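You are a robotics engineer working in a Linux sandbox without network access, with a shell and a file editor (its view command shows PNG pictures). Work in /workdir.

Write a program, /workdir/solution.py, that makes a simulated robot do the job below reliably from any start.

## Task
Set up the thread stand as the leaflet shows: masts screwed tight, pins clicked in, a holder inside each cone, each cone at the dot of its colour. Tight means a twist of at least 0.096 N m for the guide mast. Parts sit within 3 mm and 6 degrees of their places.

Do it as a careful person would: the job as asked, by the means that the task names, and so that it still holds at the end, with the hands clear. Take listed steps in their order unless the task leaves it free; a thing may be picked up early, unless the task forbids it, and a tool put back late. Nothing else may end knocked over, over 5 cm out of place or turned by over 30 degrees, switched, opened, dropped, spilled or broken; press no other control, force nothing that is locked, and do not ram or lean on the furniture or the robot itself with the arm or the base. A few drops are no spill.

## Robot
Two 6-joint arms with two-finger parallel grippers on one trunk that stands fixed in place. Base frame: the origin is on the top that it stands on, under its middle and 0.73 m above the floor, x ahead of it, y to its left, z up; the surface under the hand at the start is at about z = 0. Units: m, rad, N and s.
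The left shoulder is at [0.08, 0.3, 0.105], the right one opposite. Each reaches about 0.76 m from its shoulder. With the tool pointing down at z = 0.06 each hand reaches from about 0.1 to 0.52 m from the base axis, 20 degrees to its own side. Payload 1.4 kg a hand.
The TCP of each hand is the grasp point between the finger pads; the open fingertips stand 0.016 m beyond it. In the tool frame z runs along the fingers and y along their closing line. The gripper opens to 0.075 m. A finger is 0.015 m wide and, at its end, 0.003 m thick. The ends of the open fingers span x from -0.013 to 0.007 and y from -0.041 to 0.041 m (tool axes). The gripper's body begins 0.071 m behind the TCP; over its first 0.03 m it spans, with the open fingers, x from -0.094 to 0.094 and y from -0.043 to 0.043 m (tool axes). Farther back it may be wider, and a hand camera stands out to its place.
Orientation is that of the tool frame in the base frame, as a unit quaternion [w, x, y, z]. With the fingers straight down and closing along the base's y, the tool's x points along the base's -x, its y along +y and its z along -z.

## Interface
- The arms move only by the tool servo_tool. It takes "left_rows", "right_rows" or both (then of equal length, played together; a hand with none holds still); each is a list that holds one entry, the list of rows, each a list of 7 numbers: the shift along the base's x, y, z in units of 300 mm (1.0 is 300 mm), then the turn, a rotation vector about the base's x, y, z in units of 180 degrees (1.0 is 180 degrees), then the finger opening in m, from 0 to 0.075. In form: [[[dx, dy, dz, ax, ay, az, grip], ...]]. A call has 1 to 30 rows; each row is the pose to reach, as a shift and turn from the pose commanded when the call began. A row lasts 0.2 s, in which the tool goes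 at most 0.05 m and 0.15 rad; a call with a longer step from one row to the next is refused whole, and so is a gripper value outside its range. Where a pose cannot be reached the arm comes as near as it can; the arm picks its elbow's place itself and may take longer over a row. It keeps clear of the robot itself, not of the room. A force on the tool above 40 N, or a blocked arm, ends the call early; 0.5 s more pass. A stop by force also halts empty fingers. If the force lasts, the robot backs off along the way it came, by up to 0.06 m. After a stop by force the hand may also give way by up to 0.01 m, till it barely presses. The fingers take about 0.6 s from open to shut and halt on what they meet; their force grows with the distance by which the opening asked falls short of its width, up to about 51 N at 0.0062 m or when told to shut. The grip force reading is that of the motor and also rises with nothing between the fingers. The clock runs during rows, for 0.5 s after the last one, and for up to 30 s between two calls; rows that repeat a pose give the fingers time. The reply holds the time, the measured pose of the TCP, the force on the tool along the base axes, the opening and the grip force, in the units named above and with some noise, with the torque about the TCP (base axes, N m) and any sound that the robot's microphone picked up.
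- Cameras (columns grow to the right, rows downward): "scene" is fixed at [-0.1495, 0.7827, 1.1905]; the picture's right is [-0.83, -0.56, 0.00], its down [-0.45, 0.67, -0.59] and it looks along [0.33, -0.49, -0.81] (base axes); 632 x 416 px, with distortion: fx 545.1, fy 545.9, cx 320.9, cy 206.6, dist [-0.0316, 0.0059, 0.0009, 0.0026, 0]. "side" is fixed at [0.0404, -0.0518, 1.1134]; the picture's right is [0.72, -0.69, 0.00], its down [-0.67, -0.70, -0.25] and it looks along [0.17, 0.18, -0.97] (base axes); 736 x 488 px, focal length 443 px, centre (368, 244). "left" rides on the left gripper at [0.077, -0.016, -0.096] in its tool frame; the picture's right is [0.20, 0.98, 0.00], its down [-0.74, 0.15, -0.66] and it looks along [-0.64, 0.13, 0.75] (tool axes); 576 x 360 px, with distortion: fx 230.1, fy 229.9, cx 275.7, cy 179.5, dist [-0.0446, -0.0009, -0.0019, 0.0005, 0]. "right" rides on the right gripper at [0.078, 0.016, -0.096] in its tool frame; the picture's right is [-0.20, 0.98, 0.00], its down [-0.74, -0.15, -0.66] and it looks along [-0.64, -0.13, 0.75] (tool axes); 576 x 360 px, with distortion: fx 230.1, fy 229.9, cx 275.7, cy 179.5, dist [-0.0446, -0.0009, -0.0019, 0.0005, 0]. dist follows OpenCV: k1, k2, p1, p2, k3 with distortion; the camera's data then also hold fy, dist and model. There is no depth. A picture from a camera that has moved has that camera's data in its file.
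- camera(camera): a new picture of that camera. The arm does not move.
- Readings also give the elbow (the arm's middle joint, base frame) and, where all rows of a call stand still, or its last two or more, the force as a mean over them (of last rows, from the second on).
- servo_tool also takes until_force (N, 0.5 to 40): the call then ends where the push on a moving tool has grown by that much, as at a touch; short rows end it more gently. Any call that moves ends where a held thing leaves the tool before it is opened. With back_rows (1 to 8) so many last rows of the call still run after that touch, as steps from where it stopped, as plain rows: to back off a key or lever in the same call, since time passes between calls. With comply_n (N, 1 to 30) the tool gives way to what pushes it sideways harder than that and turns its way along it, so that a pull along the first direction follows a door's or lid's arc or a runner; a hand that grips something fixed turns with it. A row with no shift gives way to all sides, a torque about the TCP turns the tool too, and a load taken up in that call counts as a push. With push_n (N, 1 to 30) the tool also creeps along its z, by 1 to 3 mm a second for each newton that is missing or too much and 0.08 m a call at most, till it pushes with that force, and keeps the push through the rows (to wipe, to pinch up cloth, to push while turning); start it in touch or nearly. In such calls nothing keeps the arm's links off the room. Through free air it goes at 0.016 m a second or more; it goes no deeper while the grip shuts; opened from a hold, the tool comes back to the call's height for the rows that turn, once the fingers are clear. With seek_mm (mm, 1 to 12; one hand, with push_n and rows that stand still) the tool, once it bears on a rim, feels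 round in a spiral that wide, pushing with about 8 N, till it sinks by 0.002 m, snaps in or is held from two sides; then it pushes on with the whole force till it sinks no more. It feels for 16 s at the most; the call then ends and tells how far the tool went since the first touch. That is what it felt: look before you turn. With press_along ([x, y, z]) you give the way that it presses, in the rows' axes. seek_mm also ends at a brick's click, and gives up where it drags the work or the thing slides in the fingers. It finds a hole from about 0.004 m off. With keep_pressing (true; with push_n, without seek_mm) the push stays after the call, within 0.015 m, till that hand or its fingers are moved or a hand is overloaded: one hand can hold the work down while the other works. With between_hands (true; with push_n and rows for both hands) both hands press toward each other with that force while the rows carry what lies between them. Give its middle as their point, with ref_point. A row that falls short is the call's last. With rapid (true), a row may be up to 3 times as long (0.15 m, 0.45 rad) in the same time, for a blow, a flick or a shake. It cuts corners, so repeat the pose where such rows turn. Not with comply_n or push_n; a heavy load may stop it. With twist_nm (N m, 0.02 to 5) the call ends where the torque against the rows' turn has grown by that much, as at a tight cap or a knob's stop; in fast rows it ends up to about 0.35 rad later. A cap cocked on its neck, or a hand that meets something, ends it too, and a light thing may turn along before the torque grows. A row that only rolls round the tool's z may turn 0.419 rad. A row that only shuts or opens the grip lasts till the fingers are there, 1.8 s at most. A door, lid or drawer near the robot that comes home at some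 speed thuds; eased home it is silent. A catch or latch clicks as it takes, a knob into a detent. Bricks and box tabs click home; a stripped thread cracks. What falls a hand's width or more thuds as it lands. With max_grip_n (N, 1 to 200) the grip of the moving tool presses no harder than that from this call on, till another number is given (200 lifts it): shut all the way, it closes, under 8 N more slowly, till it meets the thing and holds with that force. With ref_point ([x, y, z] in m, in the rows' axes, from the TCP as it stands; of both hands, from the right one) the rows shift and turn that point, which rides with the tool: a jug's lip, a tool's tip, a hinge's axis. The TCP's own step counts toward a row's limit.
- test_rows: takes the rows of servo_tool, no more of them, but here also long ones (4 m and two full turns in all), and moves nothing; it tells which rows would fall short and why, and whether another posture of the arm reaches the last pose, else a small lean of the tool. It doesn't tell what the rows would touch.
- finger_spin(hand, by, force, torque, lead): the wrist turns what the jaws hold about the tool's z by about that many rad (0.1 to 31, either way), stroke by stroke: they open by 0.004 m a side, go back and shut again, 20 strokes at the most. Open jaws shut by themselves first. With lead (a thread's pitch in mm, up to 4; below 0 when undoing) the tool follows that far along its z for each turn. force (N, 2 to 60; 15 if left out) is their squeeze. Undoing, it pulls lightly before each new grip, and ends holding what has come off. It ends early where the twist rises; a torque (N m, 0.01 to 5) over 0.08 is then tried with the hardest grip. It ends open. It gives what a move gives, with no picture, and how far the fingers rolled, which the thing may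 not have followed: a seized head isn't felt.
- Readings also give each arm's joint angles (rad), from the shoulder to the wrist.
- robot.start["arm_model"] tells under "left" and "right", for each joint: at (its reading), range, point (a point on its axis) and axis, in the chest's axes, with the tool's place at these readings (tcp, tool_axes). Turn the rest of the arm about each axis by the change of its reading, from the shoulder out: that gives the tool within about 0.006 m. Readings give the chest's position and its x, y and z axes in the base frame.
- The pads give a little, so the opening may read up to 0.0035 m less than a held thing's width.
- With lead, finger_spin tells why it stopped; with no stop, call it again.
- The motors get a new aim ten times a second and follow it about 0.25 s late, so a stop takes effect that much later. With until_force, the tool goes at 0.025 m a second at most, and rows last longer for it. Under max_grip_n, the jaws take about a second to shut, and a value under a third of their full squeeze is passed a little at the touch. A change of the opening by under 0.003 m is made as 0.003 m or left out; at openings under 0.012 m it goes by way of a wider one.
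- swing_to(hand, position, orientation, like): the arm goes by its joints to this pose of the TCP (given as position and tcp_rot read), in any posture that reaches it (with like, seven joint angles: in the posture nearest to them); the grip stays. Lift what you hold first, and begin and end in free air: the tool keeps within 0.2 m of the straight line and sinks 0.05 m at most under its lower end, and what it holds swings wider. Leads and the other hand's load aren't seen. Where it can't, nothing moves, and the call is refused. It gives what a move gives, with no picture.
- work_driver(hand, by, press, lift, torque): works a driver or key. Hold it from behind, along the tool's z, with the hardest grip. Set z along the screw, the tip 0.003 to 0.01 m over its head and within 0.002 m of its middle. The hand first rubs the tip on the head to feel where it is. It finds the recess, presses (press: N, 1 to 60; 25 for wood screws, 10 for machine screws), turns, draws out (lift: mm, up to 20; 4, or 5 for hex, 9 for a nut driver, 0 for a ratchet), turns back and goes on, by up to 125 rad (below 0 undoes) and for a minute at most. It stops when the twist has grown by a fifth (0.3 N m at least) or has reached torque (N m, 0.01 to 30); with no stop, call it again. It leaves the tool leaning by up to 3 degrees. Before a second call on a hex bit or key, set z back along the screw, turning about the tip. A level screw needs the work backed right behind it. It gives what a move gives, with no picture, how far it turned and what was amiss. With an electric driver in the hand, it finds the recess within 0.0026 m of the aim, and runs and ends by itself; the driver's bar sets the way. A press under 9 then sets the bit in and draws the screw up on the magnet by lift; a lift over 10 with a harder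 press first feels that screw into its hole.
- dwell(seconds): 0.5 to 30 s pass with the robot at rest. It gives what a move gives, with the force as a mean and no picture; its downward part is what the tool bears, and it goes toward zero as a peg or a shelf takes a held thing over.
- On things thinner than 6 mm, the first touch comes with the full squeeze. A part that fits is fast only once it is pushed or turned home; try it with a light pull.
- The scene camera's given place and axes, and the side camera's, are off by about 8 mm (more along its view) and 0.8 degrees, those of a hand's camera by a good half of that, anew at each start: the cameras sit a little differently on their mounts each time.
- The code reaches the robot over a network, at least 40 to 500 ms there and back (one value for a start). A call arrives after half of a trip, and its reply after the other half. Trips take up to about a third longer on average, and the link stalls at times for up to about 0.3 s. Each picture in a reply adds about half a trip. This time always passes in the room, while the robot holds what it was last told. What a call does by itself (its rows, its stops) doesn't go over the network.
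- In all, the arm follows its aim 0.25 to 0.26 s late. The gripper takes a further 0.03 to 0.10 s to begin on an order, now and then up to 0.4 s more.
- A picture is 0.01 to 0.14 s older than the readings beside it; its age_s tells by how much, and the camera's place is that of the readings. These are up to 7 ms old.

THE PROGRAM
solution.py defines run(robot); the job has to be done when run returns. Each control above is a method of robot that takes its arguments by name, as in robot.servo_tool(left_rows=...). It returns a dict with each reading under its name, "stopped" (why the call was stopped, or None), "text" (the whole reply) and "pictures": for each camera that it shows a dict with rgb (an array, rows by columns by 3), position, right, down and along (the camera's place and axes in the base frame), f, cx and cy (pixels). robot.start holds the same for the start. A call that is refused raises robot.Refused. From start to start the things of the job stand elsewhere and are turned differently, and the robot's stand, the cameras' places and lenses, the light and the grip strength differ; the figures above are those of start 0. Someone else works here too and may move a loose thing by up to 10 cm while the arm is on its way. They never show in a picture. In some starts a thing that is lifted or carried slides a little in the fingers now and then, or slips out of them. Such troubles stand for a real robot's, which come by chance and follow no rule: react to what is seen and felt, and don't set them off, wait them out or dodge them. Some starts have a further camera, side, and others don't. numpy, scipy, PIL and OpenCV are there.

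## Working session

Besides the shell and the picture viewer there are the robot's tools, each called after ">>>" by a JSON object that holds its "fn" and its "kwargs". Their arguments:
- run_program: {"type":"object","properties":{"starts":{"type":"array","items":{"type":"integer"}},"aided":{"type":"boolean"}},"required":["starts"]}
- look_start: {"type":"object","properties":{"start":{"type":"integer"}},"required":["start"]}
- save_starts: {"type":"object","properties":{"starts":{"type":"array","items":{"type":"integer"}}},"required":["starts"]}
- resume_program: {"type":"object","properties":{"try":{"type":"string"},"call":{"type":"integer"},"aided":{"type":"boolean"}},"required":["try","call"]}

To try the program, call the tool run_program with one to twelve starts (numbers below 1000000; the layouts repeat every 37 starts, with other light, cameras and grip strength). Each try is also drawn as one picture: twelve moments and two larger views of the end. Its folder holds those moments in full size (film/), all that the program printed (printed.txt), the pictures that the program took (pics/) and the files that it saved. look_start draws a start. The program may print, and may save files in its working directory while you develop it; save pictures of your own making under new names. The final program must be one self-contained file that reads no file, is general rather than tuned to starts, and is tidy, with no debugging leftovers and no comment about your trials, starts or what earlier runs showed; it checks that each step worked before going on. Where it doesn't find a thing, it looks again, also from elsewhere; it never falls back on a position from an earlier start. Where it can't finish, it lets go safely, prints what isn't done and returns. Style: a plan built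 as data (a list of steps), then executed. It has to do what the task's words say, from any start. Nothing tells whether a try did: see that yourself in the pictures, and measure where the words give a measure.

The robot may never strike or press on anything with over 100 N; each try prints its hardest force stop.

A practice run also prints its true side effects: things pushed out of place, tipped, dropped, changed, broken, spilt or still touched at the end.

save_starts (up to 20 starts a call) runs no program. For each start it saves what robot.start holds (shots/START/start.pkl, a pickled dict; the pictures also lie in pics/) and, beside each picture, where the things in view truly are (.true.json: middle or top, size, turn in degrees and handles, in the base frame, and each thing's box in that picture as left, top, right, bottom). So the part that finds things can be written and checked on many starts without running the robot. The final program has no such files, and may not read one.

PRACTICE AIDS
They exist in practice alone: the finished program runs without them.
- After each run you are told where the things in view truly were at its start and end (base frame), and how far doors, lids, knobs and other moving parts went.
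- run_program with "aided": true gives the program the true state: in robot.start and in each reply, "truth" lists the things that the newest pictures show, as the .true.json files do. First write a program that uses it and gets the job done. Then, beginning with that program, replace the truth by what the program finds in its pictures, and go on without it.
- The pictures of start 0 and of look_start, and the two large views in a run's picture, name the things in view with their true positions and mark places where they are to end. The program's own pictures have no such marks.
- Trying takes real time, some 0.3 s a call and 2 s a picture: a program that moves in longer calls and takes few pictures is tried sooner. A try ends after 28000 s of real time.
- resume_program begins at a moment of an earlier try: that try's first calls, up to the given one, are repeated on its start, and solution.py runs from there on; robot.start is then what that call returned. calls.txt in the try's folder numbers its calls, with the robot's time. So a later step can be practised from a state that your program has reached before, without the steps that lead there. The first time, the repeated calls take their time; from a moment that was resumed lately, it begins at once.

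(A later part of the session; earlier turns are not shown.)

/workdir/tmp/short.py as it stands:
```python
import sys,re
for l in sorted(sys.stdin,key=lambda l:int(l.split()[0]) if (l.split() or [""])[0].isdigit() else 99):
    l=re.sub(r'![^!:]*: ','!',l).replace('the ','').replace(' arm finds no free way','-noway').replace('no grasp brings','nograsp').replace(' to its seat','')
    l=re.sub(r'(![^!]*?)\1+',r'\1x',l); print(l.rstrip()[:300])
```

```bash
cd /workdir; wc -l src/*.py; cat build.sh; cat tmp/cfg.txt; ls tries 2>/dev/null | tail -5; ls
```

```text
   118 src/a_head.py
    87 src/b_kin.py
   135 src/c_view.py
   471 src/d_model.py
   423 src/e_parts.py
   240 src/f_plan.py
   201 src/g_arm.py
   224 src/h_grasp.py
   145 src/i_look.py
   155 src/j_stock.py
   270 src/k_skills.py
   166 src/l_job.py
  2635 total
#!/bin/bash
# usage: build.sh [extra dev file]
cd /workdir; cat src/[a-z]_*.py > tmp/lib.py; cat tmp/lib.py "$@" | sed -e :a -e '/^\n*$/{$d;N;ba' -e '}' > solution.py
dict(halt=0)
build.sh
pics
runs
shots
solution.py
src
start0
tmp
```

```bash
cd /workdir; cat tmp/dev.py; echo ------; cat tmp/trace.py; echo -----; cat tmp/par.sh
```

```text
import pickle,time,sys,resource
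np.set_printoptions(precision=1,suppress=True,linewidth=200)
rad=np.radians
import builtins
def log(*a):
    with open('log.txt','a') as f: builtins.print(*a,file=f)
NV=[0]
_look=Scout.look
def look(s,arm):
    t=time.process_time(); d=s.locator.doubt(arm.hand,arm.stance); n=len(s.views); v=_look(s,arm); lo=s.locator
    pickle.dump(dict(raw=v.raw.astype(np.uint8),depth=v.depth.astype(np.float16),focal=v.focal,centre=v.centre,dist=v.dist,pose=v.pose,tool=v.pose@inverse(lo.mount(arm.hand)),hand=arm.hand,plate=lo.plate,mat=lo.mat,white=s.eyes.whites.get(arm.hand),opening=arm.stance.opening,t=arm.reply['t'],ok=v in s.views,dots=s.eyes.dot_colours,stance=dict(arm.stance.__dict__),parts=[(p.shape.name,p.pose,p.colour) for p in s.world.parts],held=arm.held and (arm.held.shape.name,arm.in_hand,arm.held.colour)),open(f'v{NV[0]:03d}.pkl','wb'))
    log(f'  v{NV[0]} {arm.hand[0]} t{arm.reply["t"]:.0f} eye',np.round(v.eye*1000).astype(int),f'doubt {d*1000:.0f}>{lo.doubt(arm.hand,arm.stance)*1000:.1f} plate {v.plate_met}/{v.plate_seen} mat {v.mat_met}/{v.mat_seen}','' if v in s.views else 'UNPOSED'); NV[0]+=1
    try: truths(s,arm)
    except Exception as e: log('   truth?',repr(e))
    return v
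Scout.look=look
TP=[None]
def truths(s,arm):
    T=getattr(RB[0],'truth',None) or []; T=T['things'] if isinstance(T,dict) else T
    for t in T:
        if t['name']=='thread stand base': TP[0]=level_pose(*t['centre'][:2],rad(t['yaw']+90),PLATE_TOP)
    if TP[0] is None or not arm.held: return
    m=carry(inverse(s.locator.plate),carry(arm.tool@arm.in_hand,arm.held.shape.middle))
    near=[(t['name'].split()[-1],mm(carry(inverse(TP[0]),np.array(t['centre']))),t['tilt']) for t in T if t['name']!='thread stand base']
    log('      truth: held believed',mm(m),*[f'{n}{np.round(c)}t{tl}' for n,c,tl in near if length(c[:2]-mm(m)[:2])<25])
def words(r): return [l for l in r['text'].split('\n') if l and not l.startswith(('t:','left_','right_','chest')) and 'joints allow' not in l and 'stops so far' not in l]
_read=Arm.read
def read(s,r):
    w=words(r) if r is not s.robot.start else 0
    if w or r['stopped']: log('    !',s.hand[0],r['t'],r['stopped'],w)
    return _read(s,r)
Arm.read=read

# ---- tracing and checkpoints
import os,traceback
def mm(v): return np.round(np.asarray(v)*1000,1)
def pstr(p): return f'{p.shape.name}{mm(p.foot)} ax{np.round(p.axis*100)}'+('' if p.colour is None else f' hue{np.degrees(np.angle(p.colour)):.0f}')+f' s{p.sureness:.2f}'
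class Counted:
    def __init__(s,robot): s.r=robot; s.n=0; s.start=robot.start; s.Refused=robot.Refused; s.t=0
    def __getattr__(s,name):
        f=getattr(s.r,name)
        def g(**k):
            s.n+=1; r=f(**k); s.t=r.get('t',s.t); s.truth=r.get('truth'); return r
        return g
IDS={sh.name:sh for sh in(MAST,PIN,HOLDER,CONE,BAR,RACK)}; IDS.update({f'{sh.name}{i}':p for sh in SEATS for i,p in enumerate(SEATS[sh])}); RIDS={id(v):k for k,v in IDS.items()}
def save(job,name,extra):
    class P(pickle.Pickler):
        def persistent_id(s,o):
            if isinstance(o,Counted): return 'robot'
            if isinstance(o,View): return ('view',{k:(v.astype(np.float16) if k=='depth' else v) for k,v in o.__dict__.items() if k in('raw','depth','focal','centre','dist','pose')},o.white)
            if isinstance(o,type) and o.__name__ in CLS: return ('cls',o.__name__)
            return RIDS.get(id(o))
    with open(name,'wb') as f: P(f).dump((job,extra))
CLS=[k for k,v in list(globals().items()) if isinstance(v,type) and v.__module__==View.__module__]
def restore(name,robot):
    class U(pickle.Unpickler):
        def persistent_load(s,k):
            if k=='robot': return robot
            if isinstance(k,tuple) and k[0]=='cls': return globals()[k[1]]
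            if isinstance(k,tuple):
                v=View.__new__(View); v.__dict__.update(k[1]); v.depth=v.depth.astype(np.float32); v.white=k[2]; return v
            return IDS[k]
    return U(open(name,'rb')).load()
RB=[None]
def wrap(cls,name,before=None,after=None):
    f=getattr(cls,name)
    def g(s,*a,**k):
        if before: log(f'  [{RB[0].n} t{RB[0].t:.0f}] {name}',before(s,*a,**k))
        t=time.process_time(); r=f(s,*a,**k)
        if after: log(f'    {name} ->',after(s,r,*a,**k),f'({time.process_time()-t:.1f}s)')
        return r
    setattr(cls,name,g)
def lean(g): return round(float(np.degrees(np.arctan2(-g[2,0],-g[2,2]))))
def tw(a,b):
    d=twist(a,b); return f'{mm(d[:3])} {np.round(np.degrees(d[3:]),1)}'
def hstr(arm): 
    h=arm.in_hand; ax=h[:3,0 if arm.held.shape is BAR else 2]
    return f'foot{mm(h[:3,3])} ax{np.round(ax*100,1)} w{arm.stance.opening*1000:.1f}'
exec(open('/workdir/tmp/trace.py').read())
CFG=eval(open('/workdir/tmp/cfg.txt').read())
def run(robot):
    robot=RB[0]=Counted(robot); first=0; t0=time.time()
    if CFG.get('resume'):
        job,(first,robot.n,NV[0])=restore('/workdir/runs/'+CFG['resume'],robot)
        for a in job.arms.values():
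            if 'lag' in a.__dict__: a.lags=np.tile(a.__dict__.pop('lag'),(2,1))*.85; a.lags_seen=np.zeros((2,6))
            for k,v in dict(clear_level=None).items(): a.__dict__.setdefault(k,v)
        job.finder.world=job.world
    else: job=Job(robot)
    undone=[]
    said=set()
    def pr(*a):
        log('!!!',*a); k=str(a).split(': ')[-1]
        if k not in said and len(said)<8 or a[0]=='undone': said.add(k); builtins.print(f't{robot.t:.0f}',*a)
    globals()['print']=pr
    if CFG.get('exp'):
        exec(open('/workdir/tmp/'+CFG['exp']).read(),globals()); return experiment(job)
    for i,step in list(enumerate(PLAN))[first:CFG.get('last',99)]:
        log(f'== {i} {step.words} call {robot.n} t{robot.t:.0f} real {time.time()-t0:.0f} cpu {time.process_time():.0f} mem {resource.getrusage(0).ru_maxrss//1024}')
        if i and CFG.get('save',1): save(job,f'ck{i:02d}_{robot.n}.pkl',(i,robot.n,NV[0]))
        try: ok=job.carry_out(step)
        except Exception: pr(traceback.format_exc()[-900:]); return
        if not ok:
            undone.append(step.words)
            if CFG.get('halt',1): break
        if i==0:
            for p in job.world.parts: log('   part',pstr(p))
    log(f'== end call {robot.n} t{robot.t:.0f} real {time.time()-t0:.0f}')
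    for p in job.world.parts: log('   part',pstr(p))
    pr('undone',undone,'calls',robot.n,'real',round(time.time()-t0))
------
wrap(Stock,'add',lambda s,p:pstr(p)); wrap(Stock,'lose',lambda s,p:pstr(p))
wrap(Stock,'inspect',lambda s,p,*a:pstr(p),lambda s,r,p,*a:f'{len(r)} {pstr(p)}')
wrap(Stock,'refind',None,lambda s,r,p,*a:f'{r} {pstr(p)}')
wrap(Planner,'first_leg',None,lambda s,r,p,g:f'{r.arm.hand} lean {lean(r.grip)} at {mm(carry(r.grip,PAD))} skew {r.grip[2,1]:.2f} '+(f'to {mm(r.places[0].now(s.locator)[:3,3])} {"goal" if r.places[0] is g else "stop"}' if r.places else 'FETCH'))
wrap(Fitter,'watch',None,lambda s,r,a,p,v:pstr(p))
wrap(Fitter,'pick',lambda s,a,p,*r:a.hand+' '+pstr(p),lambda s,r,a,*x:hstr(a))
wrap(Fitter,'close',None,lambda s,r,a,w,*q:f'w {a.stance.opening*1000:.1f} of {w*1000:.1f}')
wrap(Arm,'settle',None,lambda s,r,*a:f'{r*1000:.1f}')
wrap(Fitter,'regard',lambda s,a,*x:hstr(a),lambda s,r,a,*x:hstr(a))
wrap(Fitter,'put',lambda s,a,p:a.hand,lambda s,p,a,w:f'off {mm(s.offset(a,p))} {tw(p.now(s.locator),a.tool@a.in_hand)[-22:]}')
wrap(Planner,'place_for',None,lambda s,r,a,w:'wanted' if w and r[0] is w[0] else f'OTHER {mm(r[0].now(s.locator)[:3,3])} ax{np.round(r[0].now(s.locator)[:3,2]*100)}')
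wrap(Fitter,'touch_off',None,lambda s,r,a,p:hstr(a))
wrap(Fitter,'click',None,lambda s,r,a:f'foot {mm((a.tool@a.in_hand)[:3,3])}')
wrap(Fitter,'release',lambda s,a,p,*r:f'off {mm(s.offset(a,p))}')
wrap(Fitter,'screw',lambda s,m:'')
wrap(Planner,'screwing',None,lambda s,r,m:f'{r[0].hand} lean {lean(r[1][0])} n {len(r[1])} door {r[2]}')
_follow=Arm.follow
def follow(s,path,*a,**k):
    r=_follow(s,path,*a,**k); who=sys._getframe(1).f_code.co_name; who2=sys._getframe(2).f_code.co_name
    if who in('dab','click') or who2=='lower' and who=='glide': log(f'      {who} foot',mm(carry(inverse(s.locator.plate),(s.tool@s.in_hand)[:3,3])),'aim',mm(carry(inverse(s.locator.plate),(s.tool_at(path[-1])@s.in_hand)[:3,3])),'F',r[s.hand+'_ft_force'])
    if who=='stroke': log(f'      stroke w{s.stance.opening*1000:.1f} M',np.round(np.array(r[s.hand+'_moment'])*100),'miss',tw(s.tool_at(path[-1]),s.tool))
    return r
Arm.follow=follow
-----
#!/bin/bash
export OMP_NUM_THREADS=1 OPENBLAS_NUM_THREADS=1
A=(); B=(); i=0; for n in "$@"; do if ((i++%2)); then A+=($n); else B+=($n); fi; done
python3 /workdir/tmp/dry2.py ${A[@]} > /tmp/d0.txt 2>&1 & python3 /workdir/tmp/dry2.py ${B[@]} > /tmp/d1.txt 2>&1; wait; cat /tmp/d0.txt /tmp/d1.txt | python3 /workdir/tmp/short.py
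```

```bash
cd /workdir; cat src/j_stock.py src/l_job.py
```

```text
# ---------------------------------------------------------------- keeping track of the parts

SURE = 0.55
TABLE_LOW, TABLE_HIGH = np.array([-0.42, -0.64]), np.array([0.37, 0.57])


class Stock(Scout):
    """Finds the parts, and finds them again when they have been moved or have slipped."""

    def __init__(self, robot):
        super().__init__(robot)
        self.finder = Finder(self.world, self.chance)
        self.lost_at, self.given_up = None, []

    def parts(self, shape, colour=None):
        return [part for part in self.world.parts if part.shape is shape and colour in (None, part.colour)]

    def lacking(self):
        kit = [(BAR, None, 1), (RACK, WOOD, 1), *((CONE, colour, 1) for colour in self.eyes.dot_colours),
               (HOLDER, None, 5), (MAST, None, 2), (PIN, None, 5)]
        counts = [count - len(self.parts(*kind)) - self.given_up.count(kind) for *kind, count in kit]
        return [(shape, colour, count) for (shape, colour, _), count in zip(kit, counts) if count > 0]

    def table_cells(self, pitch):
        axes = (np.arange(low, high, pitch) for low, high in zip(TABLE_LOW, TABLE_HIGH))
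        return carry(self.locator.mat, lattice(*axes, [-MAT_TOP]))

    def explore(self, count):
        """Look at those places on the table that the pictures so far show least.

        What is lacking is expected near where it was lost, or else near others of its kind.
        """
        locator, cells = self.locator, self.table_cells(0.04) + 0.02 * Z
        cells = cells[self.world.obstacles(None, self.world.parts, parked=True).distance(cells + 0.02 * Z) > 0]
        if self.lost_at is None:
            weights = np.exp(-length(np.maximum(abs(carry(inverse(locator.mat), cells)[:, :2]) - MAT_HALF, 0)) / 0.2)
            weights *= ~within(locator.plate, PLATE_HALF, cells)
            kin = [part.middle for shape, _, _ in self.lacking() for part in self.parts(shape)] if self.world.parts else []
            if kin:
                weights *= 0.1 + np.exp(-length(cells[:, None] - kin).min(1) / 0.15)
        else:
            weights = np.exp(-length((cells - self.lost_at)[:, :2]) / 0.08)
        for view in self.views:
            weights *= 1 - 0.8 * view.sees(cells) * np.clip((0.5 - length(cells - view.eye)) / 0.15, 0, 1)
        list(self.tour(self.arms.values(), cells[:, None], weights + 1e-9, 0.32, count))

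    def survey(self):
        self.explore(4)
        self.locator.centre_mat(self.views)
        self.explore(4)
        self.locator.centre_mat(self.views)
        self.world.mat_known = True
        for view in self.views:
            self.world.note_leaflet(view)
        self.take_stock()
        self.lid = TALLEST_LOOSE
        for arm in self.arms.values():
            self.choose_rest(arm)

    def search(self, views, shape, colour, around=None, reach=0.0, instead=None):
        """Parts of a kind in these views that are not known yet, all over the table or around a place."""
        pitch = {CONE: 8, BAR: 5, RACK: 6}.get(shape, 4) * MM / (2 if 0 < reach < 0.05 else 1)
        if around is None:
            cells = self.table_cells(pitch)
            if shape not in (CONE, HOLDER) and self.lost_at is None:
                cells = cells[within(self.locator.mat, MAT_HALF, cells) & ~within(self.locator.plate, PLATE_HALF, cells)]
        else:
            cells = around * [1, 1, 0] + lattice(span(reach, pitch), span(reach, pitch), [0])
        room = self.world.obstacles(None, (instead,), parked=True)
        cells = cells[room.distance(cells + Z * (self.locator.floor(cells)[:, None] + 6 * MM)) > min(7.5 * MM, 0.8 * shape.radius(0))]
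        taken = [part for part in self.world.parts if part is not instead]
        return self.finder.search(views, shape, colour, cells, taken, self.lost_at is not None)

    def on_seats(self, shape, colour):
        """Parts of a kind that have dropped right into a seat."""
        parts = [Part(shape, seat.now(self.locator), colour, seat.mouth, seat, seat.pose)
                 for seat in SEATS.get(shape, ()) if all(part.seat is not seat for part in self.world.parts)]
        for part in parts:
            part.sureness = self.finder.fit(self.views, part, 3 * MM)
        return [part for part in parts if part.sureness > 0.45]

    def add(self, part):
        self.world.parts.append(part)
        part.origin, part.trusted = Place(part.pose), part.sureness >= SURE and self.lost_at is None
        for view in self.views:
            view.hide_behind(rod_beads(part.rods()))
        if part.shape is MAST and part.upright and not part.seat:
            part.mouth = 16 * MM
            self.world.fittings.append([*part.foot, *(part.foot + Z * part.mouth), 5 * MM, 5 * MM])
        if part.shape is BAR and self.lost_at is None:
            self.world.fittings += [[*carry(part.pose, [x, -0.014, -0.008]), *carry(part.pose, [x, 0.014, -0.008]), 0.009, 0.009]
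                                    for x in (-0.1, 0.1)]
        if part.shape is RACK:
            for hole in carry(part.pose, RACK_HOLES):
                self.add(Part(PIN, frame(hole), mouth=RACK.height, sureness=SURE))

    def lose(self, part):
        """Strike a part from the list. If it had been there, the pictures so far show it where it no longer is."""
        self.world.parts.remove(part)
        if part.trusted:
            self.views, self.lost_at = [], part.middle

    def take_stock(self, rounds=7):
        """Look until every part is known for sure, or has to be given up."""
        for wider in range(rounds):
            for shape, colour, _ in self.lacking():
                count = sum(count for *kind, count in self.lacking() if kind == [shape, colour])
                if count and self.views and (shape is not PIN or self.lost_at is not None):
                    found = self.search(self.views, shape, colour, self.lost_at if shape in RODS else None, 0.14 + 0.05 * wider)
                    found += self.on_seats(shape, colour) if self.lost_at is not None else []
                    for part in sorted(found, key=lambda part: -part.sureness)[:count]:
                        self.add(part)
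            for part in [part for part in self.world.parts if not part.trusted or not part.sureness]:
                self.inspect(part, self.arms.values())
            if not self.lacking():
                return
            self.explore(3)
        self.given_up += [[shape, colour] for shape, colour, count in self.lacking() for _ in range(count)]

    def inspect(self, part, arms):
        """Find a part anew from near by. Gives the views; none, if it isn't there and has been struck off."""
        points = rod_beads(part.rods())[:, :3]
        targets = (points[[0, len(points) // 2, -1], None] + circle(4) * part.shape.radius(0)).reshape(1, -1, 3)
        views, least = [], 1 + (part.shape is not CONE and part.shape is not HOLDER or not part.upright)
        for view in self.tour(arms, targets, [1], self.lid + 0.11 + 0.3 * length(points[0] - points[-1]), least + 2):
            views.append(view)
            if len(views) >= least and self.refind(part, views):
                part.sureness, part.trusted = 1, True
                return views
        self.lose(part)
        return []

    def refind(self, part, views):
        if part.mouth or part.shape in (BAR, RACK):
            trial = copy.copy(part)
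            found = [trial] if self.finder.fit(views, trial, 3 * MM) > 0.36 else []
        else:
            found = self.search(views, part.shape, part.colour, part.middle, 0.024, part)
            found = [other for other in found if other.sureness > 0.42]
        if found:
            part.pose, part.local, part.propped = found[0].pose, found[0].local, found[0].propped
        return bool(found)

    def look(self, arm):
        """Take a picture, and put in doubt what it should show but doesn't."""
        view = super().look(arm)
        for part in self.world.parts:
            covered = part.shape is HOLDER and any(length(cone.foot - part.foot) < 0.02 for cone in self.parts(CONE))
            if part.shape in (CONE, HOLDER, BAR) and not covered and part is not arm.held and length(part.middle - view.eye) < 0.33:
                good, in_sight, whole = support([view], part.signs, part.colour, part.pose[None], 3)[:, 0]
                if in_sight > max(40, 0.6 * whole) and good < 0.15 * in_sight:
                    part.sureness = 0
        return view


# ---------------------------------------------------------------- the job

ATTEMPTS, PASSES = 6, 2


class Job(Fitter):
    def __init__(self, robot):
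        super().__init__(robot)
        self.order = {}

    def seat(self, shape, rank):
        """Seats are filled from the far side toward the supply, so that the near ones can serve for handing over."""
        if shape not in self.order:
            supply = np.mean([part.middle for part in self.parts(shape)] or [0 * Z], 0)
            self.order[shape] = sorted(SEATS[shape], key=lambda seat: -length(seat.now(self.locator)[:3, 3] - supply))
        return self.order[shape][rank]

    def in_place(self, shape, seat):
        return any(part.seat is seat and part.fastened and part.sureness for part in self.parts(shape))

    def borne(self, shape, seat):
        """Whether what a part goes on is in its place."""
        if shape is BAR:
            return all(self.in_place(MAST, stud) for stud in SEATS[MAST])
        under = {HOLDER: PIN, CONE: HOLDER}.get(shape)
        return not under or self.in_place(under, SEATS[under][SEATS[shape].index(seat)])

    def choose(self, shape, seat, attempt):
        colour = self.eyes.dot_colours[SEATS[CONE].index(seat)] if shape is CONE else None
        if [shape, colour] in self.given_up and attempt % 3 == 1:
            self.given_up.remove([shape, colour])
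            self.take_stock()
        parts = [part for part in self.parts(shape, colour) if not part.fastened or part.seat is seat]
        begun = [part for part in parts if part.seat is seat or any(arm.held is part for arm in self.arms.values())]
        if not parts:
            raise Trouble(f"no {shape.name} for this seat is found")
        parts.sort(key=lambda part: (not part.seat, length(part.middle - seat.now(self.locator)[:3, 3])))
        return (begun or parts[attempt // 2 % len(parts):])[0]

    def take_up(self, part, seat):
        """Pick a part up for the next leg of its way to a seat."""
        leg, views = self.planner.first_leg(part, seat), []
        if not part.mouth:
            views = self.inspect(part, [leg.arm])
            if not views:
                raise Trouble(f"the {part.shape.name} is no longer where it was")
            leg = self.planner.first_leg(part, seat)
        self.pick(leg.arm, part, leg.grip, views)
        return leg

    def bring(self, part, seat, afresh):
        """Take a part to its seat, by way of other places if need be. Gives the arm that holds it there.

        afresh: if it is still held from an earlier attempt, it is set down and gripped anew.
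        """
        for _ in range(5):
            held = [Leg(arm, None, [] if afresh else [seat]) for arm in self.arms.values() if arm.held is part]
            leg = held[0] if held else self.take_up(part, seat)
            place = self.put(leg.arm, leg.places and leg.places + self.planner.free_seats(part.shape))
            if place is seat:
                return leg.arm
            self.release(leg.arm, place)
        raise Trouble(f"the {part.shape.name} gets no nearer to its seat")

    def install(self, attempt, shape, rank):
        seat = self.seat(shape, rank)
        if self.in_place(shape, seat):
            return
        if not self.borne(shape, seat):
            raise Trouble(f"what the {shape.name} goes on is not in its place")
        part = self.choose(shape, seat, attempt)
        if not (shape is MAST and part.seat is seat):
            arm = self.bring(part, seat, shape in (HOLDER, CONE) or attempt == ATTEMPTS // 2)
            clicked = shape is PIN and self.click(arm)
            self.release(arm, seat, FASTENING_TRAVEL * clicked)
            self.look(arm)
            if shape is PIN and not clicked:
                raise Trouble("the pin does not click")
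        if shape is MAST:
            self.screw(part)
        part.fastened = True
        if not part.sureness:
            raise Trouble(f"the {shape.name} does not show in its seat")

    def recover(self):
        """Get the hands out of tight places, and bring what is known up to date."""
        for arm in self.arms.values():
            if arm.held and not arm.has_hold():
                part = arm.held
                arm.take(None, None)
                self.lose(part)
            if not arm.held and arm.stance.opening < 0.028:
                arm.hold(1, 0.04)
            self.withdraw(arm)
        if not any(arm.held for arm in self.arms.values()):
            self.take_stock()

    def find_things(self, attempt):
        if not self.world.mat_known:
            self.raise_hands()
            self.get_bearings()
            self.survey()

    def look_over(self, attempt):
        """See that the cones and the bar are still in their places."""
        seated = [part for part in self.parts(CONE) + self.parts(BAR) if part.seat]
        if seated:
            targets = np.array([part.middle for part in seated])[:, None]
            list(self.tour(self.arms.values(), targets, np.ones(len(targets)), 0.26, 3))
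        self.take_stock()

    def clear_hands(self, attempt):
        for arm in self.arms.values():
            self.park(arm)

    def carry_out(self, step):
        for attempt in range(ATTEMPTS):
            try:
                if self.world.mat_known:
                    self.recover()
                step.action(self, attempt, *step.details)
                return True
            except Trouble as trouble:
                print(f"{step.words}: {trouble}")
        for arm in self.arms.values():
            if arm.held:
                with contextlib.suppress(Trouble):
                    self.let_go(arm)
        return False

    def work_through(self, plan):
        """Carry out the steps in their order. Gives those that are not done."""
        undone = []
        for number, step in enumerate(plan):
            if not self.carry_out(step):
                undone.append(step)
                if step.vital:
                    return undone + plan[number + 1:]
        return [step for step in plan if step in undone or step.details and not self.in_place(step.details[0], self.seat(*step.details))]


@dataclass
class Step:
    """vital: no later step can be done without it."""
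    words: str
    action: object
    details: tuple = ()
    vital: bool = False


PLAN = [Step("find the base plate and the parts", Job.find_things, vital=True),
        *(Step(f"{words} ({rank + 1} of {len(SEATS[shape])})", Job.install, (shape, rank))
          for shape, words in ((MAST, "screw a mast tight"), (PIN, "click a pin in"), (HOLDER, "put a holder on its pin"),
                               (CONE, "put a cone at its dot"), (BAR, "put the guide bar on the masts"))
          for rank in range(len(SEATS[shape]))),
        Step("look the stand over", Job.look_over),
        Step("take the hands clear", Job.clear_hands)]


def run(robot):
    job = Job(robot)
    for _ in range(PASSES):
        undone = job.work_through(PLAN)
        if not undone:
            break
    print("Not done: " + "; ".join(step.words for step in undone) if undone else "The thread stand is set up.")
```

```bash
cd /workdir; ./build.sh tmp/dev.py; cd tmp; time ./par.sh 12 9 2>&1 | tail -20
```

```text
9 calls 461 cpu 40 Mr26 [r0/18] Ml18 [l0/18] Pl40 Pr16 Pr8 Pr8 Pr0 Hl38 hr99s-20~ hl-55~ Hl0 Hr0 Hr0 Hr10 Cl34 Cl18 Cl10 Cl10 Cl34 Gl16
12 calls 422 cpu 23 Mr26 [r0/18] Ml26 [l0/18] Pr40 Pr16 Pr8 Pr8 Pr0 Hl38 Hr-10 Hr0 Hr0 Hr-10 Cl34 Cl18 Cl10 Cl10 Cl0 Gl24
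real	0m40.198s
user	0m59.344s
sys	0m3.597s
```

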